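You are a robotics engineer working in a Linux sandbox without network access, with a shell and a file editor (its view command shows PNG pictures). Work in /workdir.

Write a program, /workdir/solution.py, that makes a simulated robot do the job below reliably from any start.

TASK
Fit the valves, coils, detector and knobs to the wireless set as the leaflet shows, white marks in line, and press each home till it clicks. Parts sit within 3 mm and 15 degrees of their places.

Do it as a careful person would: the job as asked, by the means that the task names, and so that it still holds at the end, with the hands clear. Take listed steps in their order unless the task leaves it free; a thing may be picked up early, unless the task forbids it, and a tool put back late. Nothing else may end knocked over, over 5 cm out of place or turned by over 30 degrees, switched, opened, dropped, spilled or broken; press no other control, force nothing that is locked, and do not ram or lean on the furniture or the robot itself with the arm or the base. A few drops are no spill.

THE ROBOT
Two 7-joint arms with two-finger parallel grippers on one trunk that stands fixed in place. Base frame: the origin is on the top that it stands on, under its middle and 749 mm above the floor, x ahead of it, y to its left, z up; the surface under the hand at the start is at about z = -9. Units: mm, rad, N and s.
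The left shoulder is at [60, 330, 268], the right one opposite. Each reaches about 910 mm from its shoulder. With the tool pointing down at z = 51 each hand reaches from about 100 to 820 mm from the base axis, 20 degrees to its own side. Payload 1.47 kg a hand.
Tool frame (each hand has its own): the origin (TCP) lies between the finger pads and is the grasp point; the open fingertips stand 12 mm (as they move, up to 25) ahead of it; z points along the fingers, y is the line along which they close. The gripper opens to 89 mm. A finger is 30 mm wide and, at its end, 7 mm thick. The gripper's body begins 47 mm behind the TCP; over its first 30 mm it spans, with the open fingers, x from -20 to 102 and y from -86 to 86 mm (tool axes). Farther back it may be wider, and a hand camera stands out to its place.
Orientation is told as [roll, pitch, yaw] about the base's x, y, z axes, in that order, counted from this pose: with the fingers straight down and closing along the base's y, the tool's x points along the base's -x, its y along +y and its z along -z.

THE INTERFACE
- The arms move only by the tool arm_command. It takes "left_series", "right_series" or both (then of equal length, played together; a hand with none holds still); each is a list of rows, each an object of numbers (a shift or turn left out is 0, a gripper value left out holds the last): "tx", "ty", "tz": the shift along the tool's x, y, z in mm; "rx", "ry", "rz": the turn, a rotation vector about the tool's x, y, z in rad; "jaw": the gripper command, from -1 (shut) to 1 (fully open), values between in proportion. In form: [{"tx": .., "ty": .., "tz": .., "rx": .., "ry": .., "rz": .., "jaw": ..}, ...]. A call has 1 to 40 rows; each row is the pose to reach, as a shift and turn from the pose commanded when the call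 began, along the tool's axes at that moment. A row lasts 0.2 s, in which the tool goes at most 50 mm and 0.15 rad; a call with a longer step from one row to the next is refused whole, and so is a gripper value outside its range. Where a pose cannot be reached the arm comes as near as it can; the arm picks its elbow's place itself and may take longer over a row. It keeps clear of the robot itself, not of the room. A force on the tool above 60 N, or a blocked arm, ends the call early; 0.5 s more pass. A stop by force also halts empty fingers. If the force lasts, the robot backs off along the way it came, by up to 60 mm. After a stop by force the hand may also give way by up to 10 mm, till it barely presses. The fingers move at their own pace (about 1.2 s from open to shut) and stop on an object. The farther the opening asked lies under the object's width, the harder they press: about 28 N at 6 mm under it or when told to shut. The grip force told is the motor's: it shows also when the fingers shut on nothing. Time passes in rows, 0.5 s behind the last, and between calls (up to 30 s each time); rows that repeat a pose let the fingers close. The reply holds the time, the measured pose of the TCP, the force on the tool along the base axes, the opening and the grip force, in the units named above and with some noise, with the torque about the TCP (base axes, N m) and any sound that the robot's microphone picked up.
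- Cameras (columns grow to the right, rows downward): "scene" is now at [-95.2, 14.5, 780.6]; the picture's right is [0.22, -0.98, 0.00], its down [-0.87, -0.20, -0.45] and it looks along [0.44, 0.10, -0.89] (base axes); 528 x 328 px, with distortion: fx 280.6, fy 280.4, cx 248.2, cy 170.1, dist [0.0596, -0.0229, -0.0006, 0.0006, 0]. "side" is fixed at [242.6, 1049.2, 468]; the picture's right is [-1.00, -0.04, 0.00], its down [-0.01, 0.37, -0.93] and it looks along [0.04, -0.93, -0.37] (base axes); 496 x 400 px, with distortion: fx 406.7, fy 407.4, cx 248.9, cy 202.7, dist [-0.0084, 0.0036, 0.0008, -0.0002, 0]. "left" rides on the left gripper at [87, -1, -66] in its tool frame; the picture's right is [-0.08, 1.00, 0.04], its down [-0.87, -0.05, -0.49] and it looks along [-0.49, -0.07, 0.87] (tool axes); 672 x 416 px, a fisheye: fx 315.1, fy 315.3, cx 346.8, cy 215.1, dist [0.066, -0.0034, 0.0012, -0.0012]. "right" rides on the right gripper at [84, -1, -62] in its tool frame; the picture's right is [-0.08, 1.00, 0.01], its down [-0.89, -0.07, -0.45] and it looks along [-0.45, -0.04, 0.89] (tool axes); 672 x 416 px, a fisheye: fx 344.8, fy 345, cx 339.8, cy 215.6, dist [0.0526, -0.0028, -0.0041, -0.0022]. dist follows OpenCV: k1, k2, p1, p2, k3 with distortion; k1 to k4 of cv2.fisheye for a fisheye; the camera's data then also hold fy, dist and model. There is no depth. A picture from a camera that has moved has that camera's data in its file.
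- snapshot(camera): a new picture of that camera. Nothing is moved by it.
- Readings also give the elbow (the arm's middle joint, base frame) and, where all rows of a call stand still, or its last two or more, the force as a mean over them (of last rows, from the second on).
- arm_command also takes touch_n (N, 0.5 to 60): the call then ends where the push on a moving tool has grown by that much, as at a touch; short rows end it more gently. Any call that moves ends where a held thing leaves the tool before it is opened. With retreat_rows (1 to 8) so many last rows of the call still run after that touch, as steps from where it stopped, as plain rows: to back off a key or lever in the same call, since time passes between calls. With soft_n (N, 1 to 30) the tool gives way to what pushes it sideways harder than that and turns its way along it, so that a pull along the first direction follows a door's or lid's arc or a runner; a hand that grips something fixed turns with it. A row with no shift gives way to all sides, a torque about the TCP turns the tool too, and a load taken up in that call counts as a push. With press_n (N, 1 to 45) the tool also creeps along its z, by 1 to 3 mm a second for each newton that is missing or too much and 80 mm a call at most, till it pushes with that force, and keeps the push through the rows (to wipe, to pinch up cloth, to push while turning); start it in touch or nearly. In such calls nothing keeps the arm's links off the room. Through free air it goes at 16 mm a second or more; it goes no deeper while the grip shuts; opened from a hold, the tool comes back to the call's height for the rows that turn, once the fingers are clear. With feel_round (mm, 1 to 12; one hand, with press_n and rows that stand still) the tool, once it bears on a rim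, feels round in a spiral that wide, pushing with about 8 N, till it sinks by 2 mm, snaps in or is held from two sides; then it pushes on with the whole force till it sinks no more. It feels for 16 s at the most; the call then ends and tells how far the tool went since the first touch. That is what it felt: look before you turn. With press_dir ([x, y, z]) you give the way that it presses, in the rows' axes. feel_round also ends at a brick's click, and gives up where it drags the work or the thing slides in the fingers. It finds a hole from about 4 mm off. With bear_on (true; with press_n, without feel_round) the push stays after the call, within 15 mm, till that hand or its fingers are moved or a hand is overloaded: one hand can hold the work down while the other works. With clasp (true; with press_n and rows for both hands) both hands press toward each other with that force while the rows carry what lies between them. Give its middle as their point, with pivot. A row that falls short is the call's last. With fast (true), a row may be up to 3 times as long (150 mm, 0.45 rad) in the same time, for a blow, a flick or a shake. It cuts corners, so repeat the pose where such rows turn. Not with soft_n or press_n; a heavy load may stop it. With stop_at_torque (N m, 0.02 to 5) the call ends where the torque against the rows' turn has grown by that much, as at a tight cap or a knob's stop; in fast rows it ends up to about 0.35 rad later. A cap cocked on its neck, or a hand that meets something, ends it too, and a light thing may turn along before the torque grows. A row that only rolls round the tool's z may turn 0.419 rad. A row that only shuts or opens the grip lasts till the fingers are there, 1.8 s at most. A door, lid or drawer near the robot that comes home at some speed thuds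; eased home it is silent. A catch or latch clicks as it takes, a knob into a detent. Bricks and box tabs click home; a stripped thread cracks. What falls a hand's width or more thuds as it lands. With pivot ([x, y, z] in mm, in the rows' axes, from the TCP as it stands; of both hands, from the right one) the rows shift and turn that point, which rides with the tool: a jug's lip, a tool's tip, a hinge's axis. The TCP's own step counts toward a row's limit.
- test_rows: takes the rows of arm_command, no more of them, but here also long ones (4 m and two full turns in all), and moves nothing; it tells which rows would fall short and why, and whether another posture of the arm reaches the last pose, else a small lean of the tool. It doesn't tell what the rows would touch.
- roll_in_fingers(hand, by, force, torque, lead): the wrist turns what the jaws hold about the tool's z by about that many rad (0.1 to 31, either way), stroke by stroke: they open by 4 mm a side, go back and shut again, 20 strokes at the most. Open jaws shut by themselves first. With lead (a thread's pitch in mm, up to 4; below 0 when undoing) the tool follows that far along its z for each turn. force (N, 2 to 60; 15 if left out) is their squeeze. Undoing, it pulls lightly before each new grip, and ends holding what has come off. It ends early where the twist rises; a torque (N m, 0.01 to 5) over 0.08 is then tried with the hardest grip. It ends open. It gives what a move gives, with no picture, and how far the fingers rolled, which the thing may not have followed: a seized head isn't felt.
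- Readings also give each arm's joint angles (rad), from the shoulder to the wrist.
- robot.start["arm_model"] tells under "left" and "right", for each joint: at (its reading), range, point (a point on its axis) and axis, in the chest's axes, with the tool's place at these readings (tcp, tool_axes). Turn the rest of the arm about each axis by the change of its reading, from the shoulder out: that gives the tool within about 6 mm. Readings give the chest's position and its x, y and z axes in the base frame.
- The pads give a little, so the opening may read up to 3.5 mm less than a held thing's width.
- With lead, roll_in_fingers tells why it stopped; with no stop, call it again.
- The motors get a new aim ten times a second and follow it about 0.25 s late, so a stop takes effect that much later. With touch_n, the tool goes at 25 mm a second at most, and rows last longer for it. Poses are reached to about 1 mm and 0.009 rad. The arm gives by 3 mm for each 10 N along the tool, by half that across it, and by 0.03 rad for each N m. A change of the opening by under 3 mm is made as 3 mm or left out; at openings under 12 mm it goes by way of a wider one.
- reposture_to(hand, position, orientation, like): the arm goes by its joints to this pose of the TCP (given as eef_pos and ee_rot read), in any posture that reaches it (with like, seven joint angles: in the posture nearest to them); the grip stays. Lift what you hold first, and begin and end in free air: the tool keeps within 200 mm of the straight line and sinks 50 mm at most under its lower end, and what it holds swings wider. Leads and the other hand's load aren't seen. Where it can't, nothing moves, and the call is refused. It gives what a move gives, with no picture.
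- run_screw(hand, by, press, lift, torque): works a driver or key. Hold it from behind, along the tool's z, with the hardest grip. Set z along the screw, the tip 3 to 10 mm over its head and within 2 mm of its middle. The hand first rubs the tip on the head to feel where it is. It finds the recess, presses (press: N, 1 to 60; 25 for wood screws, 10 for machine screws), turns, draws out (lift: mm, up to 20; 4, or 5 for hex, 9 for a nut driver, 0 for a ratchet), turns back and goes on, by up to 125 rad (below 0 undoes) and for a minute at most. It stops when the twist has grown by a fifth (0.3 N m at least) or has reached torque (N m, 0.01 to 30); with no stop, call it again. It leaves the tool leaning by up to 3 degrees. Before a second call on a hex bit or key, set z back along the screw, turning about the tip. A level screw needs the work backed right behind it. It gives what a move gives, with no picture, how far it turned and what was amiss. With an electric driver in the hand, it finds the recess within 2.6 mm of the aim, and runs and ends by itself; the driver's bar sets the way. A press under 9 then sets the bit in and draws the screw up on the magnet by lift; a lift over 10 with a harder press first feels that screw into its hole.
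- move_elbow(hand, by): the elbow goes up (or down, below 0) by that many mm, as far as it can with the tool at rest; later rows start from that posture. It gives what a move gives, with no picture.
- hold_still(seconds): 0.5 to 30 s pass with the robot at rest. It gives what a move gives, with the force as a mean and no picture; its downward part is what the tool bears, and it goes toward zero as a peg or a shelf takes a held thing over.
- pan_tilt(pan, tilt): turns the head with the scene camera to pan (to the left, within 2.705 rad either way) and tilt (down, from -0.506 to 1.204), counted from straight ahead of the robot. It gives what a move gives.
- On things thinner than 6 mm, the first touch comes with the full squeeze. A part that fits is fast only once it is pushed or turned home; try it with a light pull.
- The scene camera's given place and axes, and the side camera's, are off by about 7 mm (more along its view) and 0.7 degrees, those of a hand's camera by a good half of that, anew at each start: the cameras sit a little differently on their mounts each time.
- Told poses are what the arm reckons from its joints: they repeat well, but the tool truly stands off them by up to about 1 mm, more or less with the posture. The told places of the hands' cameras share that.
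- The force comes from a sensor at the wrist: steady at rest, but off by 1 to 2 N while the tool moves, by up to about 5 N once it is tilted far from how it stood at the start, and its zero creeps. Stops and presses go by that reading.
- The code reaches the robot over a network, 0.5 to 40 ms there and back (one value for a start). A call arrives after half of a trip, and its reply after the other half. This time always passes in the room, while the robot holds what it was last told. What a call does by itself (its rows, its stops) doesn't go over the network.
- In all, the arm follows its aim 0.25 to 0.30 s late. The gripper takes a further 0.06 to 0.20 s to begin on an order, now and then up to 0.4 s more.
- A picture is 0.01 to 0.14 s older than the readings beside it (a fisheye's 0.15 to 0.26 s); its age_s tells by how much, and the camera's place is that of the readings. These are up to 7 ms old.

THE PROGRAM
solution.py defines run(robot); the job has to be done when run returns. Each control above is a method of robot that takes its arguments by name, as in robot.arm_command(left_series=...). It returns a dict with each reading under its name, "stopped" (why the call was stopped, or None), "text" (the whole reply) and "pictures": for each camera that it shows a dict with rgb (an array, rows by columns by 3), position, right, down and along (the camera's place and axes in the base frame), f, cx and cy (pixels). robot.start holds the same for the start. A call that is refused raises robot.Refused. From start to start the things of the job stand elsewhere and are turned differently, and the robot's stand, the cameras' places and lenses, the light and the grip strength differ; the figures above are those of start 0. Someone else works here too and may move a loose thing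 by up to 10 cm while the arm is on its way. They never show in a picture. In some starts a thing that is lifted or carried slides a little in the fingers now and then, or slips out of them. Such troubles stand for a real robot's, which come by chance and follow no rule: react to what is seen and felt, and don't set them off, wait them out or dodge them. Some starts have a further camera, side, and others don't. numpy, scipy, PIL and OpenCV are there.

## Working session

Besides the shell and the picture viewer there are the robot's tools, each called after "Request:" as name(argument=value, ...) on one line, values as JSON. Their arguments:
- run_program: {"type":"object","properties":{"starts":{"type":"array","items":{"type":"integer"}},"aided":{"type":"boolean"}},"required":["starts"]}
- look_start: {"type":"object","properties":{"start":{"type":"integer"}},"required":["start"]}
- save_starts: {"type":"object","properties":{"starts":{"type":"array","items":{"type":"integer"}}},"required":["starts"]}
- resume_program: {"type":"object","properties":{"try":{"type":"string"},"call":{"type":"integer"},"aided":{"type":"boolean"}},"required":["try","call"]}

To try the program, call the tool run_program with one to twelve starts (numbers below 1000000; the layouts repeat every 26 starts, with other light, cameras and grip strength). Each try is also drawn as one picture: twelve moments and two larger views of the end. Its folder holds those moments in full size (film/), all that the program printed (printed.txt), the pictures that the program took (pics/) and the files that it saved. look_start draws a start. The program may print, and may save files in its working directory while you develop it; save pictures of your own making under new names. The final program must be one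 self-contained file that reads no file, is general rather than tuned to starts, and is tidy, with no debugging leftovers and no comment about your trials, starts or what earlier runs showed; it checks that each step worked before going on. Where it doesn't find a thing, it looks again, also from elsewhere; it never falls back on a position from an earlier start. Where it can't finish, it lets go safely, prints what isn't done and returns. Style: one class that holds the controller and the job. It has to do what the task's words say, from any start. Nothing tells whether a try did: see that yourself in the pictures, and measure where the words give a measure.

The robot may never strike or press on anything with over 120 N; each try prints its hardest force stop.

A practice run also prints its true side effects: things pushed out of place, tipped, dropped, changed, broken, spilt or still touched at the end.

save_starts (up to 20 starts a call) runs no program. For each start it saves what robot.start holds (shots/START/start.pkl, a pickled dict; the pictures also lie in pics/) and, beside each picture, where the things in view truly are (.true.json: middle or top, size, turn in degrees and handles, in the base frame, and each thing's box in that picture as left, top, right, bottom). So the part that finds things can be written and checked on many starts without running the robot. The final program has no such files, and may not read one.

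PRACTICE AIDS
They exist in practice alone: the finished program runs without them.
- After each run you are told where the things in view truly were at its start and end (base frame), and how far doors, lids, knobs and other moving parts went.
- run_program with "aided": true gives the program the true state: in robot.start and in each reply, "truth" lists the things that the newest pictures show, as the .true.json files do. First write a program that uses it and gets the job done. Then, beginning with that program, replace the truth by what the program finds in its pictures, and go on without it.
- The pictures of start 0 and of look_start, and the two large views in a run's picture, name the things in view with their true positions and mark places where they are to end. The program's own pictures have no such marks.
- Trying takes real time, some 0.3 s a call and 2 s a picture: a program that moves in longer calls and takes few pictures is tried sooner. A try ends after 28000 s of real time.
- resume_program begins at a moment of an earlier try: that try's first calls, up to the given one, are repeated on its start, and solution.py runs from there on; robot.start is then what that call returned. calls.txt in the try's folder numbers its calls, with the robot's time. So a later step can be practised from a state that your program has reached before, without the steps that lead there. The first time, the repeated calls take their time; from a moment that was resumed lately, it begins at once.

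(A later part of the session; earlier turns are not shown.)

```bash
cd /workdir && cat src/e_motion.py src/f_look.py
```

```text
class WirelessSetJob:
    """The controller and the job. A step that fails raises RuntimeError."""

    def __init__(self, robot):
        self.robot = robot
        self.reading = robot.start
        self.arms = {hand: make_arm(robot.start, hand) for hand in HANDS}
        self.aim = {hand: self.tool(hand) for hand in HANDS}
        self.told_mount = {hand: inverse(self.tool(hand)) @ camera_pose(self.picture(hand))
                           for hand in HANDS}
        self.mount = dict(self.told_mount)
        self.random = np.random.default_rng(1)
        self.table = -5.0
        self.scale = 1.0
        self.deck = self.top = self.plan = None
        self.mishaps = []
        self.furniture = []
        self.parts = []
        self.views = []
        self.held = None
        self.clicks = 0

    # ------------------------------------------------------------ readings and calls

    def tool(self, hand):
        pose = shift(self.reading[hand + "_eef_pos"])
        pose[:3, :3] = Rotation.from_euler("xyz", self.reading[hand + "_ee_rot"]).as_matrix()
        return pose @ FINGERS_DOWN

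    def posture(self, hand):
        return np.array(self.reading[hand + "_joint angles"])

    def opening(self, hand):
        return float(np.clip(self.reading[hand + "_gripper_width"], 0, FULL_OPENING))

    def picture(self, camera):
        return self.robot.snapshot(camera=camera)["pictures"][camera]

    def call(self, control, **arguments):
        """Uses a control and keeps its readings; returns why it stopped early, if it did."""
        self.reading = getattr(self.robot, control)(**arguments)
        self.clicks += any("click" in line for line in self.reading["text"].splitlines()
                           if line.startswith("sound"))
        return self.reading["stopped"]

    def rows_to(self, hand, pose, step=40.0):
        change = inverse(self.aim[hand]) @ pose
        whole = np.r_[change[:3, 3], rotation_of(change)]
        count = int(min(max(norm(whole[:3]) / step, norm(whole[3:]) / 0.12), 34)) + 1
        return [dict(zip(("tx", "ty", "tz", "rx", "ry", "rz"), (whole * (i + 1) / count).tolist()))
                for i in range(count)]

    def in_reach(self, hand, pose):
        verdict = self.robot.test_rows(**{hand + "_series": self.rows_to(hand, pose, 15)})
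        return "fall short" not in verdict["text"]

    def move(self, hand, pose, step=40.0, rest=0, **options):
        """Moves the tool along a straight line; returns why it stopped early, if it did."""
        rows = self.rows_to(hand, pose, step)
        stopped = self.call("arm_command", **{hand + "_series": rows + rows[-1:] * rest}, **options)
        distance, angle = apart(self.tool(hand), pose)
        strayed = stopped or "press_n" in options or distance > 3 or angle > 0.03
        self.aim[hand] = self.tool(hand) if strayed else pose
        return stopped

    def rise(self, hand, height, **options):
        return self.move(hand, shift(height * Z) @ self.aim[hand], **options)

    def set_jaw(self, hand, opening):
        jaw = float(np.clip(2 * opening / FULL_OPENING - 1, -1, 1))
        if self.call("arm_command", **{hand + "_series": [{"jaw": jaw}] * 2}):
            self.aim[hand] = self.tool(hand)

    # ------------------------------------------------------------ keeping clear

    def obstacles(self, hand, without=None):
        """All that this hand has to keep clear of while the other arm is parked."""
        other = HANDS[hand == "left"]
        places = forward(self.arms[other], PARKED[None])[1][0]
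        found = trunk_obstacles(self.arms, self.reading["head pan, tilt"][0])
        found.append(obstacle(other, capsule(places[1] + 40 * Z, places[3], 80)))
        found += self.furniture
        return found + [obstacle(part.name, apply(part.pose, part.hull)) for part in self.parts
                        if part.pose is not None and part is not without]

    def hand_cost(self, poses, balls, obstacles, margin=1.0):
        middles = apply(poses, balls[:, :3])
        cost = crowding(middles, balls[:, 3], balls[:, 4], obstacles, margin)
        lowest = (middles[..., 2] - 1.1 * balls[:, 3]).min(1)
        return np.where(lowest < self.table + margin, np.inf, cost)

    def arm_cost(self, hand, postures, obstacles, margin=1.0):
        """A cost for awkward postures; infinite where the links would touch something."""
        arm = self.arms[hand]
        tool, places, axes = forward(arm, postures)
        middles, radii, comfort = link_balls(places, axes)
        own = [thing for thing in obstacles if thing.name == hand]
        rest = [thing for thing in obstacles if thing.name != hand]
        cost = crowding(middles, radii, comfort, rest, margin)
        cost += crowding(middles[:, :4], radii[:4] - 8, comfort[:4], own, 0)
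        camera = (tool @ self.mount[hand])[:, None, :3, 3]
        cost[(norm(middles - camera) - radii).min(1) < 25] = np.inf
        cost[(middles[..., 2] - radii).min(1) < self.table + 10] = np.inf
        room = np.minimum(postures - arm.limits[0], arm.limits[1] - postures)
        cost += 2 * (np.clip(1 - room / 0.2, 0, 1) ** 2).sum(1)
        cost += 3 * np.clip(0.9 - postures[:, 3], 0, 1) + 0.3 * postures[:, 2] ** 2
        for failed_hand, failed in self.mishaps:
            cost += 3 * (failed_hand == hand) * np.exp(-(norm(postures - failed) / 0.5) ** 2)
        return cost + 0.1 * postures[:, 4] ** 2

    def reach(self, hand, poses, balls, obstacles, above=0.0, margin=1.0):
        """For each pose a cost, and the posture that high above it from which to go down."""
        cost = self.hand_cost(poses, balls, obstacles, margin)
        postures = np.zeros((len(poses), 7))
        free = np.flatnonzero(np.isfinite(cost))
        if len(free):
            arm, tries = self.arms[hand], 3
            low = np.repeat(poses[free], tries, 0)
            found, good = solve_arm(arm, low, stock_seeds(arm, poses[free], tries), 10, 6)
            extra = np.where(good, self.arm_cost(hand, found, obstacles, margin), np.inf)
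            best = extra.reshape(-1, tries).argmin(1) + tries * np.arange(len(free))
            found, extra = found[best], extra[best]
            if above:
                high = shift(above * Z) @ poses[free]
                found, good = solve_arm(arm, high, found, 4)
                extra = np.maximum(extra, self.arm_cost(hand, found, obstacles, margin))
                extra[~good | np.isinf(self.hand_cost(high, balls, obstacles, margin))] = np.inf
            cost[free] += extra
            postures[free] = found
        return cost, postures

    def balls_now(self, hand):
        """The gripper as it is now, with what it holds."""
        balls = hand_balls(self.opening(hand), self.opening(hand), self.mount[hand])
        if self.held and self.held.hand == hand:
            load = apply(self.held.grip, self.held.part.hull)
            balls = np.r_[balls, np.c_[load, np.tile([0, 5], (len(load), 1))]]
        return balls

    # ------------------------------------------------------------ travelling

    def way_is_free(self, hand, a, b, balls, obstacles):
        count = int(max(abs(b - a) * [40, 40, 30, 30, 20, 20, 8])) + 3
        postures = np.linspace(a, b, count)
        poses = forward(self.arms[hand], postures)[0]
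        return (np.isfinite(self.hand_cost(poses, balls, obstacles, 14)).all()
                and np.isfinite(self.arm_cost(hand, postures, obstacles, 6)).all())

    def routes(self, hand, goal):
        """Yields free routes to a posture, each as a height to rise and postures to pass."""
        arm, balls, obstacles = self.arms[hand], self.balls_now(hand), self.obstacles(hand)
        heights = (0, 40, 90, 150, 220, 300)
        ends = []
        for posture in self.posture(hand), goal:
            ladder, pose = [posture], forward(arm, posture[None])[0]
            for height in heights[1:]:
                raised = shift(height * Z) @ pose
                found, good = solve_arm(arm, raised, ladder[-1:], 5)
                if not good[0] or raised[0, 2, 3] > 520:
                    break
                ladder.append(found[0])
            ends.append(ladder)
        pairs = sorted(itertools.product(*(range(len(ladder)) for ladder in ends)), key=sum)
        for i, j in pairs:
            if self.way_is_free(hand, ends[0][i], ends[1][j], balls, obstacles):
                yield heights[i], [ends[1][j]]
        for spread in np.linspace(0.1, 0.8, 250):
            i, j = pairs[self.random.integers(len(pairs))]
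            via = (ends[0][i] + ends[1][j]) / 2
            via[1:6] += self.random.random() * (PARKED - via)[1:6]
            via = np.clip(via + self.random.normal(0, spread, 7) / 2, *(arm.limits + [[0.1], [-0.1]]))
            if all(self.way_is_free(hand, end, via, balls, obstacles)
                   for end in (ends[0][i], ends[1][j])):
                yield heights[i], [via, ends[1][j]]

    def swing(self, hand, goal):
        """Goes to a posture by the joints, in hops in which the tool goes nearly straight."""
        postures = np.linspace(self.posture(hand), goal, 13)
        poses = forward(self.arms[hand], postures)[0]
        path = poses[:, :3, 3]
        bulge = norm(path - np.linspace(path[0], path[-1], 13)).max()
        if bulge > 130 or path[:, 2].min() < path[[0, -1], 2].min() - 30:
            self.swing(hand, postures[6])
        angles = Rotation.from_matrix((poses[-1] @ FINGERS_DOWN)[:3, :3]).as_euler("xyz")
        stopped = self.call("reposture_to", hand=hand, position=path[-1].tolist(),
                            orientation=angles.tolist(), like=goal.tolist())
        self.aim[hand] = poses[-1]
        if stopped or apart(self.tool(hand), poses[-1])[0] > 8:
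            self.aim[hand] = self.tool(hand)
            raise RuntimeError(f"the {hand} arm stopped on its way: {stopped}")

    def travel(self, hand, goal):
        """Brings an arm to a posture through free air."""
        if abs(goal - PARKED)[:6].max() > 0:
            self.park(HANDS[hand == "left"])
        pose = forward(self.arms[hand], goal[None])[0][0]
        for refusals in range(5):
            route = next(itertools.islice(self.routes(hand, goal), 2 * refusals, None), None)
            if route is None:
                break
            if route[0]:
                self.rise(hand, route[0])
            try:
                for posture in route[1]:
                    self.swing(hand, posture)
            except self.robot.Refused:
                continue
            if route[1][-1] is not goal:
                self.move(hand, pose, step=30)
            if apart(self.tool(hand), pose)[0] < 8:
                return
            break
        self.mishaps.append((hand, goal))
        raise RuntimeError(f"the {hand} arm finds no way to its goal")

    def park(self, hand):
        now = self.posture(hand)
        if abs(now - PARKED)[:6].max() > 0.35:
            self.travel(hand, np.r_[PARKED[:6], np.clip(now[6], -2.8, 2.8)])

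    def viewpoints(self, hand, target, ways, distance, rolls=circle(8)):
        """Costs and postures for seeing a target along each way, the picture turned by each roll."""
        ways, downs = np.repeat(unit(ways), len(rolls), 0), np.tile(heading(rolls), (len(ways), 1))
        cameras = frame(downs, ways, target - distance * ways) @ turn(deg(-8) * X)
        cost, postures = self.reach(hand, cameras @ inverse(self.mount[hand]), self.balls_now(hand),
                                    self.obstacles(hand), margin=15)
        for thing in self.obstacles(hand):
            if distance_to(thing.faces, target) > 5:
                cost[hidden_by(thing.faces, target, cameras[:, :3, 3])] = np.inf
        return cost + 0.4 * abs(postures - self.posture(hand)).max(1), postures

    # ------------------------------------------------------------ finding things

    def calibrate(self, views, deck, scale, reaches):
        """Takes over the deck's pose, the scale and the cameras' mounts if the views bear them out."""
        mounts, deck, scale, share = calibrate(views, self.mount, deck, scale, reaches)
        if share > 0.6:
            self.mount, self.deck, self.scale = mounts, deck, scale
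            self.table = deck[2, 3] - DECK_HEIGHT * scale
        for view in views:
            view.camera = view.tool @ self.mount[view.hand]
        return share > 0.6

    def find_set(self):
        plan = self.table_plan(self.views, (0, -750), (950, 750), self.table, 5, above=70)
        poses = shift((self.table + DECK_HEIGHT) * Z) @ turn(np.outer(circle(90), Z))
        found = [(score, pose, scale) for scale in (0.96, 1.04)
                 for score, pose in matches(plan, scaled(set_model(), scale), poses, 10)]
        found.sort(key=lambda match: -match[0])
        return any(self.calibrate(self.views, pose @ turn(flip * Z), scale, (10, 8, 6, 4, 3, 2))
                   for flip in (0, np.pi) for _, pose, scale in found)

    def fixed_furniture(self):
        """The set with what stands out of its deck, and the leaflet."""
        shapes = [box(-DECK_HEIGHT / 2 * Z, (350, 180, DECK_HEIGHT))]
        shapes += [piece.points for piece in set_model() if piece.faces is not None]
        shapes += [lathe([(3, 0), (3, 14.3)], at, sides=6) for at in (*DIALS, SMALL_SHAFT)]
        found = [obstacle("set", apply(self.deck, self.scale * shape)) for shape in shapes]
        leaflet = leaflet_shape(shared_features(self.views), self.table)
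        return found + ([] if leaflet is None else [obstacle("leaflet", leaflet)])

    def sightings(self, thing, plans, covers, way=-Z):
        """Where some plans and the views behind them show a thing, as (belief up to 1, pose)."""
        found = []
        for poses in thing.rests:
            poses = shift(plans[0].floor * Z) @ poses
            height = apply(poses[0], thing.model[0].points)[:, 2].max()
            plan = min(plans, key=lambda plan: abs(plan.points[0, 0, 2] - height))
            for score, pose in matches(plan, thing.model, poses, 4, way):
                if score < 0.2:
                    break
                spot = norm(plan.points - apply(pose, thing.middle)).argmin()
                best = np.argsort(-plan.worth.reshape(len(plan.views), -1)[:, spot])[:4]
                pose, share = fit([plan.views[i] for i in best], thing.model, pose,
                                  (8, 8, 1.5, 0.04, 0.04, 0.3), (10, 7, 4, 3, 2), covers)
                middle = apply(pose, thing.middle)
                if all(distance_to(cover.faces, middle) > 0 for cover in covers):
                    found.append((score * share, pose))
        return found

    def table_plan(self, views, low, high, floor, pitch, covers=(), above=15):
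        """A plan of what lies on a floor of that height, with the light on the table made even."""
        plan = plan_view(views, low, high, floor + above, pitch, covers)
        plan.floor = floor
        plan.seen = (plan.worth.max(0) > 0.1) & (distance_to(self.top, plan.points[..., :2]) < 5)
        tones = plan.tones
        for slack in (0.4, 0.25, 0.15, 0.12):
            bare = np.float32(plan.seen * np.exp(-norm(tones / (slack, 0.1, 0.1)) ** 2))[..., None]
            sums = np.dstack([bare * plan.tones, bare])
            for _ in range(3):
                sums = cv2.blur(sums, (int(80 / pitch) | 1,) * 2)
            tones = plan.tones - sums[..., :3] / (sums[..., 3:] + 1e-4)
        plan.tones = tones * plan.seen[..., None]
        return plan

    def find_all(self, things, least=0.2):
        """Gives each thing the place in the survey that shows it best and is not taken."""
        covers = self.covers()
        plans = [self.table_plan(self.views, (-60, -820), (1020, 820), self.table, pitch, covers, above)
                 for pitch, above in ((3, 15), (4, 75))]
        found = [(belief, thing, pose) for thing in things
                 for belief, pose in self.sightings(thing, plans, covers)]
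        for belief, thing, pose in sorted(found, key=lambda sighting: -sighting[0]):
            thing.dbg = getattr(thing, 'dbg', []) + [(belief, apply(pose, thing.middle), self.taken(thing, pose))]  # DEV
            if belief > least and thing.pose is None and not self.taken(thing, pose):
                thing.pose = pose
        self.plan = plans[0]

    def look(self, hand):
        """A new view from where the hand is, once it has come to rest."""
        self.call("hold_still", seconds=0.5)
        picture = self.picture(hand)
        tool = camera_pose(picture) @ inverse(self.told_mount[hand])
        view = make_view(picture, hand, tool, self.opening(hand), self.mount[hand])
        if self.plan:
            pixels = project(view, self.plan.points[::3, ::3])
            bare = (self.plan.seen & (norm(self.plan.tones) < 0.1))[::3, ::3] & in_frame(view, pixels)
            bare &= sample(uncovered(view, self.furniture, 3), pixels) > 0.9
            if bare.any():
                view.cast = np.median(tone(sample(view.rgb, pixels))[bare], 0)
        return view

    def look_at(self, hands, target, ways, distance, rolls=circle(8)):
        """A view of a target along the handiest of some ways, or None if no hand gets there."""
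        for _ in range(3):
            options = [(cost, hand, posture) for hand in hands for cost, posture
                       in zip(*self.viewpoints(hand, target, ways, distance, rolls))]
            cost, hand, posture = min(options, key=lambda option: option[0])
            if np.isinf(cost):
                distance += 50
                continue
            try:
                self.travel(hand, posture)
            except RuntimeError:
                continue
            return self.look(hand)
        return None

    def survey(self, offset=(0, 0, 0)):
        """Takes new views of the whole table."""
        views = []
        for hand in HANDS:
            foot = self.arms[hand].points[0] * (1, 1, 0)
            for x, y, roll in SURVEY:
                target = np.array([x, y * SIDE[hand], 0.0]) + offset
                eye = foot + unit(target - foot) * np.clip(norm(target - foot), 300, 640) + 440 * Z
                eye[0] = max(eye[0], 190)
                for turns in ([0], [-30, 30, -60, 60]):
                    rolls = SIDE[hand] * deg(roll + np.array(turns))
                    views.append(self.look_at([hand], target, [target - eye], norm(target - eye), rolls))
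                    if views[-1]:
                        break
        self.views = [view for view in views if view]
        even_out(self.views)

    def take_stock(self):
        """Finds the table, the set, the leaflet, the wooden blocks and the parts."""
        self.furniture = [obstacle("unknown", box(900 * X, (1400, 2400, 570)))]
        for hand in HANDS:
            self.rise(hand, max(350 - self.tool(hand)[2, 3], 0))
        for offset in (0, 0, 0), (60, 60, 0), (-40, -80, 0):
            self.survey(offset)
            self.top = table_top(plan_view(self.views, (-50, -900), (1150, 900), self.table, 10))
            if self.find_set():
                break
        else:
            raise RuntimeError("the set is nowhere to be seen")
        self.furniture = self.fixed_furniture()
        for hand, side in itertools.product(HANDS[::-1], circle(3)):
            view = self.look_at([hand], self.deck[:3, 3], 0.6 * heading(side + deg([-30, 0, 30])) - Z, 250)
            self.views += [view] if view else []
        self.calibrate(self.views, self.deck, self.scale, (5, 3, 2, 2))
        even_out(self.views)
        self.furniture = self.fixed_furniture()
        blocks, self.parts = make_blocks(self.scale), make_parts(self.scale)
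        self.find_all(blocks + self.parts)
        self.furniture += [obstacle("block", apply(block.pose, block.hull))
                           for block in blocks if block.pose is not None]

    def covers(self):
        """What may hide a loose part."""
        fitted = [obstacle(part.name, apply(part.pose, part.hull)) for part in self.parts if part.fitted]
        return (trunk_obstacles(self.arms, self.reading["head pan, tilt"][0]) + fitted
                + [thing for thing in self.furniture if thing.name != "block"])

    def taken(self, thing, pose):
        """Whether another part is known to lie where this thing seems to."""
        return any(norm(apply(part.pose, part.middle) - apply(pose, thing.middle)) < 25
                   for part in self.parts if part.pose is not None and part is not thing)

    def spot(self, part, view, near, radius):
        """Looks for a part round a place in a view, and updates its neighbours as well."""
        covers = self.covers()
        plan = self.table_plan([view], near - radius, near + radius, self.table, 2.5, covers)
        for other in sorted(self.parts, key=lambda other: other is part):
            was = near if other is part or other.pose is None else apply(other.pose, other.middle)
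            if other.fitted or norm(was - near) > radius - 50:
                continue
            found = [(belief - 0.001 * norm(apply(pose, other.middle) - was), pose) for belief, pose
                     in self.sightings(other, [plan], covers, unit(was - view.camera[:3, 3]))
                     if not self.taken(other, pose)]
            belief, pose = max(found, key=lambda sighting: sighting[0], default=(0, None))
            print("spot", other.name, sorted([round(b, 2) for b, _ in found])[::-1], None if pose is None else apply(pose, other.middle) - was)  # DEV
            if belief > (0.25 if other is part else 0.45):
                other.pose = pose
                if other is part:
                    return True
        return False

    def locate(self, part):
        """Finds a part anew from close by, looking ever more widely."""
        ways = np.r_[[-Z], 0.45 * heading(circle(6)) - Z]
        for distance, radius in (210, 170), (330, 300), (210, 170), (260, 170):
            if part.pose is None:
                self.survey(self.random.uniform(-50, 50, 3) * (1, 1, 0))
                self.find_all([other for other in self.parts if other.pose is None])
            if part.pose is None:
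                continue
            near = apply(part.pose, part.middle)
            view = self.look_at(HANDS, near, ways, distance)
            if view and self.spot(part, view, near, radius):
                if norm(apply(part.pose, part.middle) - view.camera[:3, 3]) < 320:
                    part.views = [view]
                    return self.read_mark(part)
            elif radius > 200:
                part.pose = None
        raise RuntimeError("it is nowhere to be seen")

    def is_marked(self, part):
        return (part.kind == "valve" or part.name == "tuning knob") and part.pose[2, 2] > 0.9

    def read_mark(self, part):
        """Turns an upright part's pose to where its white mark is, looking from more sides if need be."""
        if not self.is_marked(part):
            return
        target = apply(part.pose, 20 * Z)
        first = target - part.views[0].camera[:3, 3]
        for side in deg([180, 90, 270, 0, 135]) + np.arctan2(first[1], first[0]):
            angle, plainness = mark_angle(part.views, part, part.pose, self.scale)
            print("mark", np.degrees(angle), plainness)  # DEV
            if plainness > 0.2:
                part.pose = part.pose @ turn(angle * Z)
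                return
            view = self.look_at([part.views[0].hand], target, 0.7 * heading(side + deg([-25, 0, 25])) - Z, 190)
            if view:
                self.confirm(part, view)
        raise RuntimeError("its white mark is not to be seen")

    def confirm(self, part, view):
        """Checks that a part still lies where it did, and measures its pose from all its views."""
        covers = self.covers()
        pose, share = fit([view], part.model, part.pose, (3, 3, 2, 0.1, 0.1, 0.1), (12, 8, 5, 3), covers)
        print("confirm", share, apart(pose, part.pose, part.middle))  # DEV
        if share < 0.4 or apart(pose, part.pose, part.middle)[0] > 8:
            raise RuntimeError("it is no longer where it was")
        part.views.append(view)
        both, common = fit(part.views, part.model, pose, (3, 3, 3, 0.2, 0.2, 0.1), (6, 4, 3, 3), covers)
        print("  both", common, apart(pose, both, part.middle), "low", apply(both, part.hull)[:, 2].min() - self.table, both[2, :3])  # DEV
        part.pose, part.views = (both, part.views) if common > share - 0.15 else (pose, [view])
```

```bash
cd /workdir && cat src/g_plan.py src/h_job.py; cat dev/proxy.py dev/x_run.py dev/build.py dev/ed.py
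```

```text
    # ------------------------------------------------------------ planning a transfer

    def grip_costs(self, hand, part, poses, grips, above, play, obstacles):
        """Costs and postures (poses by grips) for holding a part at each pose by each grip."""
        tools = (poses[:, None] @ grips).reshape(-1, 4, 4)
        balls = hand_balls(part.width + 2 * play, part.width, self.mount[hand])
        cost, postures = np.full(len(tools), np.inf), np.zeros((len(tools), 7))
        level = abs(tools[:, 2, 1]) < 0.27
        cost[level], postures[level] = self.reach(hand, tools[level], balls, obstacles, above, 1.5)
        return cost.reshape(len(poses), -1), postures.reshape(len(poses), len(grips), 7)

    def seats(self, part):
        """The poses in which a part is rightly fitted."""
        count = {"detector": 2, "coil": 2}.get(part.kind, 4 if part.name == "small knob" else 1)
        return self.deck @ part.seat @ turn(np.outer(circle(count), Z))

    def seat_costs(self, hand, part, obstacles):
        grips = part.grips
        cost, postures = self.grip_costs(hand, part, self.seats(part), grips.poses, part.entry + HOVER, 4,
                                         obstacles)
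        if part.kind == "valve":
            cost += 0.7 * (1 + np.cos(grips.side))
        return cost + grips.cost + 10 * np.clip(abs(grips.lean) - 0.8, 0, 1), postures

    def free_spots(self, part, obstacles, count=14):
        """Bare places on the table, near the part and its seat, but spread out."""
        known = np.concatenate([thing.points for thing in obstacles if thing.low[2] < 30])
        places = self.plan.points[::8, ::8].reshape(-1, 3)
        mottled = np.uint8(~self.plan.seen | (norm(self.plan.tones) > 0.25))
        room = cv2.distanceTransform(1 - mottled, cv2.DIST_L2, 3)[::8, ::8].ravel() * self.plan.pitch
        room = np.minimum(room, 50 - distance_to(faces_of(known[:, :2]), places[:, :2]))
        room = np.minimum(room, -40 - distance_to(self.top, places[:, :2]))
        room = np.min([room] + [distance_to(thing.faces, places) for thing in obstacles], 0)
        detour = norm(places - part.pose[:3, 3]) + norm(places - self.seats(part)[0, :3, 3])
        cost = np.where(room > 45, detour / 400 + np.clip(110 - room, 0, 99) / 50, np.inf)
        spots, left = [], cost.copy()
        while len(spots) < count and np.isfinite(left.min()):
            spots.append(left.argmin())
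            left[norm(places - places[spots[-1]]) < 90] = np.inf
        return places[spots] * (1, 1, 0) + self.table * Z, cost[spots]

    def plan_transfer(self, part):
        """The best way to take a part to its seat, or else to a spot from which that can be done."""
        everything = self.obstacles(HANDS[0], part), self.obstacles(HANDS[1], part)
        obstacles = dict(zip(HANDS, everything))
        loose = [other.name for other in self.parts if not other.fitted]
        seating = {hand: self.seat_costs(hand, part, obstacles[hand]) for hand in HANDS}
        grips, picks, plans = part.grips, {}, []

        def consider(hand, usable, goals, cost, postures, final):
            play, pick_cost, pick_postures = picks[hand]
            cost = cost + pick_cost[usable] + 0.1 * abs(postures - pick_postures[usable]).max(2)
            if cost.size:
                goal, grip = np.unravel_index(cost.argmin(), cost.shape)
                plans.append(Record(cost=cost.min(), hand=hand, play=play, grip=grips.poses[usable][grip],
                                    over_part=pick_postures[usable][grip], goal=goals[goal],
                                    over_goal=postures[goal, grip], final=final))
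                plans[-1].dbg = np.degrees([grips.lean[usable][grip], grips.side[usable][grip]]), pick_cost[usable][grip]  # DEV

        for play, ignored in (6, []), (3, []), (3, loose):
            for hand in HANDS:
                heeded = [thing for thing in obstacles[hand] if thing.name not in ignored]
                cost, postures = self.grip_costs(hand, part, part.pose[None], grips.poses, LIFT, play, heeded)
                picks[hand] = play, cost[0], postures[0]
            if any(np.isfinite(cost).any() for _, cost, _ in picks.values()):
                break
        if part.kind != "valve" or self.is_marked(part):
            for hand in HANDS:
                consider(hand, slice(None), self.seats(part), *seating[hand], True)
        if min([plan.cost for plan in plans], default=np.inf) > 6:
            spots, spot_cost = self.free_spots(part, obstacles["left"])
            rest = part.rests[part.kind == "valve"][0]
            goals = (shift(spots)[:, None] @ turn(np.outer(circle(8), Z)) @ rest).reshape(-1, 4, 4)
            onward = np.full(len(goals), 30.0)
            for hand in HANDS:
                usable = varied_grips(grips, seating[hand][0].min(0))
                cost = self.grip_costs(hand, part, goals, grips.poses[usable], LIFT, 6, obstacles[hand])[0]
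                onward = np.minimum(onward, (cost + seating[hand][0].min(0)[usable]).min(1, initial=np.inf))
            for hand in HANDS:
                usable = varied_grips(grips, picks[hand][1] + 0.3 * grips.cost)
                cost, postures = self.grip_costs(hand, part, goals, grips.poses[usable], HOVER, 6,
                                                 obstacles[hand])
                cost += 0.3 * grips.cost[usable] + (onward + np.repeat(spot_cost, 8))[:, None]
                consider(hand, usable, goals, cost, postures, False)
        return min(plans, key=lambda plan: plan.cost, default=Record(cost=np.inf))

    # ------------------------------------------------------------ handling a part

    def holds(self, hand, part):
        return (abs(self.opening(hand) - part.width) < 5.5
                and self.reading[hand + "_gripper_force"] > 8)

    def pick(self, part, plan):
        hand = plan.hand
        self.set_jaw(hand, part.width + 2 * plan.play)
        self.travel(hand, plan.over_part)
        self.confirm(part, self.look(hand))
        tool = part.pose @ plan.grip
        self.move(hand, shift(35 * Z) @ tool, step=15)
        if self.move(hand, tool, step=8, touch_n=7) or apart(self.tool(hand), tool)[0] > 3:
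            if apart(self.tool(hand), tool)[0] > 3:
                self.mishaps.append((hand, plan.over_part))
                raise RuntimeError("the fingers met something on their way to it")
            self.rise(hand, 1)
        self.set_jaw(hand, part.width - 9)
        if not self.holds(hand, part):
            self.mishaps.append((hand, plan.over_part))
            raise RuntimeError("the fingers missed it")
        self.held = Record(hand=hand, part=part, grip=inverse(plan.grip))
        self.rise(hand, LIFT, step=12)
        self.measure_grip(self.look(hand))

    def measure_grip(self, view):
        """Measures how the part lies in the fingers, also if it has slid or swung in them."""
        held, part = self.held, self.held.part
        if not self.holds(held.hand, part):
            raise RuntimeError("it slipped out of the fingers")
        best, pads = (None, 0), (tip_ahead(part.width) - 8) * Z
        for x, z, swing in sorted(grid((0, -6, 6), (0, -6, 6), (0, -0.3, 0.3)), key=np.count_nonzero):
            guess = view.tool @ shift((x, 0, z)) @ turn(swing * Y, pads) @ held.grip
            found = fit([view], part.model, guess, (4, 1, 4, 0.03, 0.2, 0.03), (14, 9, 5, 3, 3),
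                        axes=view.tool[:3, :3])
            best = max(best, found, key=lambda result: result[1])
            if best[1] > 0.55:
                break
        print("grip", best[1], None if best[0] is None else (apply(inverse(view.tool) @ best[0], part.middle) - apply(held.grip, part.middle), np.degrees(rotation_of(inverse(view.tool) @ best[0] @ inverse(held.grip)))))  # DEV
        dump("grip", view, part, view.tool @ held.grip, best[0], self.deck, self.scale)  # DEV
        if best[1] > 0.35:
            held.grip = inverse(view.tool) @ best[0]

    def let_go(self, hand, opening):
        if self.held:
            self.held.part.pose = self.tool(hand) @ self.held.grip
        self.held = None
        self.set_jaw(hand, opening)
        self.rise(hand, 45, step=12)

    def set_down(self, part, plan):
        hand = plan.hand
        self.measure_grip(self.look(hand))
        tool = plan.goal @ inverse(self.held.grip)
        self.move(hand, shift(7 * Z) @ tool, step=8)
        self.move(hand, shift(-3 * Z) @ tool, step=1, touch_n=3)
        self.let_go(hand, part.width + 14)

    def deck_in(self, view):
        """The deck's pose as this view has it, which takes out the small errors of the arm."""
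        covers = [thing for thing in self.covers() if thing.name != "set"]
        if self.held:
            covers.append(obstacle("load", apply(view.tool @ self.held.grip, self.held.part.hull)))
        deck, share = fit([view], scaled(set_model(), self.scale), self.deck,
                          (1, 1, 0.6, 0.001, 0.001, 0.002), (6, 4, 3, 2), covers)
        print("deck", share, (deck - self.deck)[:3, 3])  # DEV
        return deck if share > 0.4 else self.deck

    def push(self, hand, tool):
        """Presses down ever harder, no farther than to a pose, till something clicks."""
        clicks = self.clicks
        for force in 10, 20, 32, 46:
            self.move(hand, tool @ shift(-force * GIVE * tool[2, :3]), step=1.5, rest=2)
            print("  push", force, "left", (self.tool(hand) - tool)[:3, 3])  # DEV
            if self.clicks > clicks:
                break
        self.move(hand, tool, step=5)
        return self.clicks > clicks

    def insert(self, part, plan):
        hand = plan.hand
        view = self.look(hand)
        self.measure_grip(view)
        goal = self.deck_in(view) @ inverse(self.deck) @ plan.goal
        tool = goal @ inverse(self.held.grip)
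        self.move(hand, shift((part.entry + 4) * Z) @ tool, step=6)
        view = self.look(hand)  # DEV
        self.measure_grip(view)  # DEV
        self.move(hand, tool, step=1.5, touch_n=5)
        left = self.tool(hand)[2, 3] - tool[2, 3]
        print("touched", left, "of", part.entry)  # DEV
        if left > part.entry - 2.5:
            self.move(hand, self.aim[hand], rest=4, press_n=10, press_dir=(-tool[2, :3]).tolist(), feel_round=4)
            tool = shift((self.tool(hand) - tool)[:3, 3] * (1, 1, 0)) @ tool
            if self.tool(hand)[2, 3] - tool[2, 3] > part.entry - 2.5:
                raise RuntimeError("it did not find its way in")
        part.fitted = self.push(hand, tool)
        self.let_go(hand, part.width + 10)
        view = self.look(hand)  # DEV
        goal = self.deck_in(view) @ inverse(self.deck) @ plan.goal  # DEV
        pose, share = fit([view], part.model, goal, (2, 2, 5, .05, .05, .1), (12, 8, 5, 3, 3), [obstacle("", apply(self.deck, self.scale * p.points)) for p in set_model() if p.faces is not None])  # DEV
        say("SEATED", part.name, part.fitted, round(share, 2), (inverse(goal) @ pose)[:3, 3], np.degrees(rotation_of(inverse(goal) @ pose)))  # DEV
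        dump("seat", view, part, goal, pose, self.deck, self.scale)  # DEV
        part.pose, part.fitted = plan.goal, True

    def recover(self):
        for hand in HANDS:
            if self.held and self.held.hand == hand and self.holds(hand, self.held.part):
                self.rise(hand, -100, step=4, touch_n=4)
            if self.tool(hand)[2, 3] < 250:
                self.let_go(hand, self.opening(hand) + 12)
        self.held = None

    def transfer(self, part):
        self.locate(part)
        plan = self.plan_transfer(part)
        if np.isinf(plan.cost):
            raise RuntimeError("no hand can take it where it lies")
        print("PLAN", part.name, plan.hand, plan.final, round(plan.cost, 1), plan.dbg, plan.play, part.pose[:3, 3], plan.goal[:3, 3])  # DEV
        self.pick(part, plan)
        self.travel(plan.hand, plan.over_goal)
        (self.insert if plan.final else self.set_down)(part, plan)

    def run(self):
        self.take_stock()
        for part in self.parts:
            for _ in range(4):
                try:
                    if not part.fitted:
                        self.transfer(part)
                except RuntimeError as trouble:
                    say(part.name, trouble)  # DEV
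                    self.recover()
        for hand in HANDS:
            self.park(hand)


def run(robot):
    WirelessSetJob(robot).run()
import pickle as _pk, time as _tm, sys as _sys, builtins as _bi, traceback as _tb
np.set_printoptions(precision=2,suppress=True,linewidth=200)
_log=open('log.txt','w')
def print(*a): _bi.print(*a,file=_log,flush=True)
def say(*a): _bi.print(*a); print(*a)
class Proxy:
    def __init__(s,r,verbose=True):
        s._r=r; s.start=r.start; s.Refused=r.Refused; s._f=open('calls.pk','wb'); s.n=0; s.v=verbose; s.truth={}; s._put('start',{},r.start); s._cpu=_tm.process_time(); s.t0=_tm.time()
    def _put(s,n,kw,r):
        if isinstance(r,dict):
            for t in r.get('truth') or []:
                k=t['name']
                if k=='tuning knob' and k in s.truth and np.linalg.norm(np.subtract(s.truth[k]['centre'],t['centre']))>25: k+='2'
                s.truth[k]=t
            r=dict(r); r['pictures']={c:dict(p,rgb=cv2.imencode('.png',p['rgb'])[1]) for c,p in r.get('pictures',{}).items()}
        _pk.dump((n,kw,r),s._f); s._f.flush()
    def __getattr__(s,n):
        def f(**kw):
            cpu=_tm.process_time()-s._cpu; s.n+=1
            names=[x.name for x in _tb.extract_stack()]; names=names[len(names)-names[::-1].index('run'):]
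            who='/'.join([x for x in names if x not in('call','f','picture')][-3:])
            try: r=getattr(s._r,n)(**kw)
            except s.Refused as e:
                s._put(n,kw,str(e)); print(f'  #{s.n} {who} REFUSED {e}'); s._cpu=_tm.process_time(); raise
            s._put(n,kw,r)
            h=kw.get('hand') or ('left' if 'left_series' in kw else 'right' if 'right_series' in kw else s.__dict__.get('h','left')); s.h=h
            o={k:v for k,v in kw.items() if not k.endswith('series') and k not in('hand','position','orientation','like','press_dir')}
            if n=='test_rows':
                if 'short' in r['text']: print(f'  #{s.n} {who}',r['text'][:300])
            elif n=='snapshot': print(f'  #{s.n} {who} snap {kw["camera"]}'+(f' cpu {cpu:.1f}' if cpu>.5 else ''))
            elif s.v:
                ex=[l for l in r['text'].splitlines() if not l.startswith(('left_','right_','time_s','chest','head pan','left joints','right joints'))]
                print(f"  #{s.n} {who} {h[0]} t{r['time_s']} p{r[h+'_eef_pos']} F{r[h+'_contact_force']} w{r[h+'_gripper_width']} g{r[h+'_gripper_force']} {o or ''} {' | '.join(ex)[:300]}"+(f' cpu {cpu:.1f}' if cpu>.5 else ''))
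            s._cpu=_tm.process_time()
            return r
        return f
_dump=open('dump.pk','wb')
def dump(tag,view,part,*a): _pk.dump((tag,_P.n,view.hand,view.tool,view.camera,part.name,*a),_dump); _dump.flush()
def run(robot):
    global _P
    _P=Proxy(robot); j=WirelessSetJob(_P)
    try: j.run()
    except Exception: say(_tb.format_exc()[-900:])
    say('real',round(_tm.time()-_P.t0),'cpu',round(_tm.process_time()))
import sys,glob
core=''.join(open(f).read() for f in sorted(glob.glob('/workdir/src/*.py')))
open('/workdir/dev/core.py','w').write(core)
if len(sys.argv)>1:
    if sys.argv[1]=='final': out=''.join(l for l in core.splitlines(True) if not l.rstrip().endswith('# DEV'))
    else: out=core+''.join('\n'+open('/workdir/dev/'+f).read() for f in sys.argv[1:])
    open('/workdir/solution.py','w').write(out)
import glob
def sub(a,b,count=1):
    hits=[f for f in glob.glob('/workdir/src/*.py') if a in open(f).read()]
    n=sum(open(f).read().count(a) for f in hits)
    assert n==count or (count==0 and n),(n,a)
    for f in hits: s=open(f).read(); open(f,'w').write(s.replace(a,b))
def swap(name,text):
    """replace a whole def (function or method) by text"""
    import re
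    ind='    ' if text.startswith('    ') or name.startswith('.') else ''; name=name.lstrip('.')
    for f in glob.glob('/workdir/src/*.py'):
        s=open(f).read(); m=re.search(r'^%sdef %s\(.*?(?=\n+(?:^%s\S|^\S|\Z))'%(ind,name,ind),s,re.S|re.M)
        if m:
            rest=s[m.end():]
            open(f,'w').write(s[:m.start()]+(text.rstrip('\n')+rest if text else rest.lstrip('\n'))); return
    raise KeyError(name)
```

```bash
cd /workdir; cat dev/data.py dev/t4.py dev/t4b.py dev/t9.py dev/mont.py; ls runs | head -80
```

```text
import pickle,glob,sys,time,os
from core import *
from mont import mont
np.set_printoptions(precision=2,suppress=True,linewidth=200)
SURVEYS=sorted(glob.glob('/workdir/runs/009_*')+glob.glob('/workdir/runs/010_*'),key=lambda r:r[-3:])
def calls(run):
    f=open(run+'/calls.pk','rb')
    while True:
        try: yield pickle.load(f)
        except Exception: return
def tool_of(r,h):
    P=shift(r[h+'_eef_pos']); P[:3,:3]=Rotation.from_euler('xyz',r[h+'_ee_rot']).as_matrix(); return P@FINGERS_DOWN
def load(run):
    V=[];T={};mount={}
    for i,(n,kw,r) in enumerate(calls(run)):
        if n=='tag': V[-1].tag=r; continue
        if not isinstance(r,dict): continue
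        if n=='start': start=r
        for t in r.get('truth') or []:
            k=t['name']
            if k=='tuning knob' and k in T and norm(np.subtract(T[k]['centre'],t['centre']))>25: k+='2'
            T[k]=t
        if 'left_eef_pos' in r: last=r
        if n=='snapshot' and kw['camera'] in HANDS:
            h=kw['camera']; p=dict(r['pictures'][h]); p['rgb']=cv2.imdecode(p['rgb'],1); t=tool_of(last,h)
            mount.setdefault(h,inverse(t)@camera_pose(p))
            v=make_view(p,h,camera_pose(p)@inverse(mount[h]),last[h+'_gripper_width'],mount[h]); v.tag=None; v.n=i; v.reading=last; V.append(v)
    return Record(views=V,truth=T,mount=mount,start=start)
def untone(t,gain=1):
    return np.clip(np.exp(t@np.linalg.inv(TONE_AXES).T)*gain-10,0,255).astype(np.uint8)[...,::-1]
def true_pose(t): return shift(t['centre'])@turn(deg(t['yaw'])*Z)@turn(deg(t['tilt'])*X)
def true_deck(T):
    t=T['wireless set']; s=t['size'][0]/350
    return shift([*t['centre'][:2],t['foot_top_z'][0]+66.3*s])@turn(deg(t['yaw'])*Z),s
def overlay(v,items,z=2,crop=True,obstacles=(),reach=3):
    im=cv2.resize(np.clip(v.rgb,0,255).astype(np.uint8)[...,::-1],None,fx=z,fy=z,interpolation=cv2.INTER_CUBIC); U=[]
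    for model,pose in items:
        e=edges(v,model,pose,reach,obstacles); u=project(v,e.points); U.append(u)
        for p,g,c in zip(u,e.gaps,e.clear): cv2.circle(im,tuple(np.round((p+.5)*z-.5).astype(int)),1,(0,255,0) if c>.5 and abs(g)<1.2 else (0,0,255),-1)
    U=np.concatenate(U[:1] if crop==1 else U)
    if crop and len(U):
        lo=np.maximum(U.min(0)-25,0).astype(int)*z; hi=(U.max(0)+25).astype(int)*z; im=im[lo[1]:hi[1],lo[0]:hi[0]]
    return im
def loadcal(run):
    D=load(run); D.mounts,D.deck,D.scale,D.top=pickle.load(open(run+'/cal.pk','rb'))
    for v in D.views: v.camera=v.tool@D.mounts[v.hand]
    D.survey=[v for v in D.views if v.tag=='survey']; even_out(D.survey); D.table=D.deck[2,3]-DECK_HEIGHT*D.scale
    return D
from multiprocessing import Pool
cv2.setNumThreads(1)
def offline_job(D):
    st=dict(D.start); R=Record(start=st,snapshot=lambda camera:st); j=WirelessSetJob(R); j.views=[v for v in D.views if v.tag=='survey']; return j
def cal_job(run,tags=(None,'survey','set')):
    D=load(run); j=offline_job(D); j.mount,j.deck,j.scale,j.top=pickle.load(open(run+'/cal.pk','rb')); j.table=j.deck[2,3]-DECK_HEIGHT*j.scale
    for v in D.views: v.camera=v.tool@j.mount[v.hand]
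    j.views=[v for v in D.views if v.tag in tags]; even_out(j.views); j.parts=make_parts(j.scale)
    if not os.path.exists(run+'/furn.pk'): pickle.dump(j.fixed_furniture(),open(run+'/furn.pk','wb'))
    j.furniture=pickle.load(open(run+'/furn.pk','rb'))
    return D,j
import core; core.say=print; core.dump=lambda *a:None
def true_parts(D,j):
    for p,k in zip(j.parts,['tuning knob','tuning knob2']+[p.name for p in j.parts[2:]]):
        p.pose=true_pose(D.truth[k])@shift(-p.middle); p.pose[2,3]+=j.table-apply(p.pose,p.hull)[:,2].min()
    j.furniture+=[obstacle('block',apply(true_pose(t),box(0,np.array(t['size'])))) for k,t in D.truth.items() if 'block' in k]
from data import *
def one(run):
    D=load(run); j=offline_job(D); t0=time.time(); even_out(j.views); j.top=table_top(plan_view(j.views,(-50,-900),(1150,900),0,10))
    ok=j.find_set(); t1=time.time()
    if not ok: return run+' NO SET'
    ok2=j.calibrate([v for v in D.views if v.tag in('survey','set')],j.deck,j.scale,(5,3,2,2))
    pickle.dump((j.mount,j.deck,j.scale,j.top),open(run+'/cal.pk','wb'))
    j.views=[v for v in D.views if v.tag in(None,'survey','set')]; even_out(j.views)
    for v in j.views: v.camera=v.tool@j.mount[v.hand]
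    j.furniture=j.fixed_furniture(); t2=time.time(); t=D.truth['leaflet']; L=apply(inverse(true_pose(t)),j.furniture[-1].points); h=np.array(t['size'])/2
    B=make_blocks(j.scale); j.parts=make_parts(j.scale); j.find_all(B+j.parts); o=[]
    for p in B+j.parts:
        T=[np.array(t['centre']) for k,t in D.truth.items() if k.startswith(p.name)]
        if not T: o.append('?'); continue
        good=max([b for b,c,tk in p.dbg if min(norm(c-x) for x in T)<12]+[0]); bad=max([b for b,c,tk in p.dbg if min(norm(c-x) for x in T)>=12 and not tk]+[0])
        e=99 if p.pose is None else min(norm(apply(p.pose,p.middle)-x) for x in T)
        o.append(f"{good*100:.0f}/{bad*100:.0f}"+(f"[{p.name} {e:.0f}]" if e>4 else ''))
    return f"{run[-3:]} {int(ok)}{int(ok2)} leaf{np.r_[-L.min(0)-h,L.max(0)-h].round().astype(int)[[0,3,1,4,5]]} {' '.join(o)} t {t1-t0:.0f} {t2-t1:.0f} {time.time()-t2:.0f}"
for l in Pool(2).imap(one,[r for r in SURVEYS if len(sys.argv)<2 or r[-3:] in sys.argv]): print(l,flush=True)
from data import *
def one(run):
    D,j=cal_job(run); t2=time.time()
    B=make_blocks(j.scale); j.find_all(B+j.parts); o=[]
    for p in B+j.parts[1:]:
        T=[np.array(t['centre']) for k,t in D.truth.items() if k.startswith(p.name)]
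        if not T: o.append('?'); continue
        good=max([b for b,c,tk in p.dbg if min(norm(c-x) for x in T)<12]+[0]); bad=max([b for b,c,tk in p.dbg if min(norm(c-x) for x in T)>=12 and not tk]+[0])
        e=99 if p.pose is None else min(norm(apply(p.pose,p.middle)-x) for x in T)
        o.append(f"{good*100:.0f}/{bad*100:.0f}"+(f"[{p.name} {e:.0f}]" if e>4.5 else ''))
    return f"{run[-3:]} {' '.join(o)} t {time.time()-t2:.0f}"
for l in Pool(2).imap(one,[r for r in SURVEYS if len(sys.argv)<2 or r[-3:] in sys.argv]): print(l,flush=True)
from data import *
def one(run):
    D,j=cal_job(run); j.find_all([]); true_parts(D,j); o=[]; t0=time.time()
    for p in j.parts:
        s=''
        for k in range(3):
            pl=j.plan_transfer(p)
            if np.isinf(pl.cost): s+='NONE'; break
            s+=f"{pl.hand[0]}{pl.cost:.0f}({pl.dbg[0][0]:.0f}){'!' if pl.play<6 else ''}"; p.pose=pl.goal
            if pl.final: break
        p.pose=j.seats(p)[0]; p.fitted=True; o.append(s)
    return run[-3:]+' '+' '.join(o).replace('(0)','')+f' t{time.time()-t0:.0f}'
for l in Pool(2).imap(one,[r for r in SURVEYS if len(sys.argv)<2 or r[-3:] in sys.argv]): print(l,flush=True)
import cv2,sys,numpy as np
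def mont(ims,cols,out,scale=1.0,labels=None):
    ims=[cv2.imread(i) if isinstance(i,str) else i for i in ims]
    ims=[np.zeros((10,10,3),np.uint8) if i is None else i for i in ims]
    ims=[cv2.resize(i,None,fx=scale,fy=scale,interpolation=cv2.INTER_CUBIC if scale>1 else cv2.INTER_AREA) for i in ims]
    h=max(i.shape[0] for i in ims);w=max(i.shape[1] for i in ims)
    rows=(len(ims)+cols-1)//cols
    M=np.zeros((rows*h,cols*w,3),np.uint8)
    for k,i in enumerate(ims):
        if i.ndim==2: i=cv2.cvtColor(i,cv2.COLOR_GRAY2BGR)
        r,c=divmod(k,cols); M[r*h:r*h+i.shape[0],c*w:c*w+i.shape[1]]=i
        if labels: cv2.putText(M,str(labels[k]),(c*w+3,r*h+14),0,0.5,(0,255,255),1)
    cv2.imwrite(out,M)
003_start15
004_start15
005_start15
007_start15
008_start10
008_start3
009_start104
009_start105
009_start106
009_start108
009_start109
009_start110
009_start111
009_start112
009_start113
009_start115
009_start116
009_start117
010_start114
010_start118
010_start119
010_start120
010_start121
010_start122
010_start123
010_start124
010_start125
010_start126
010_start127
010_start129
```

```bash
cd /workdir && python3 dev/build.py proxy.py x_run.py && python3 -c "import ast;ast.parse(open('solution.py').read())" && echo ok
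```

```text
ok
```

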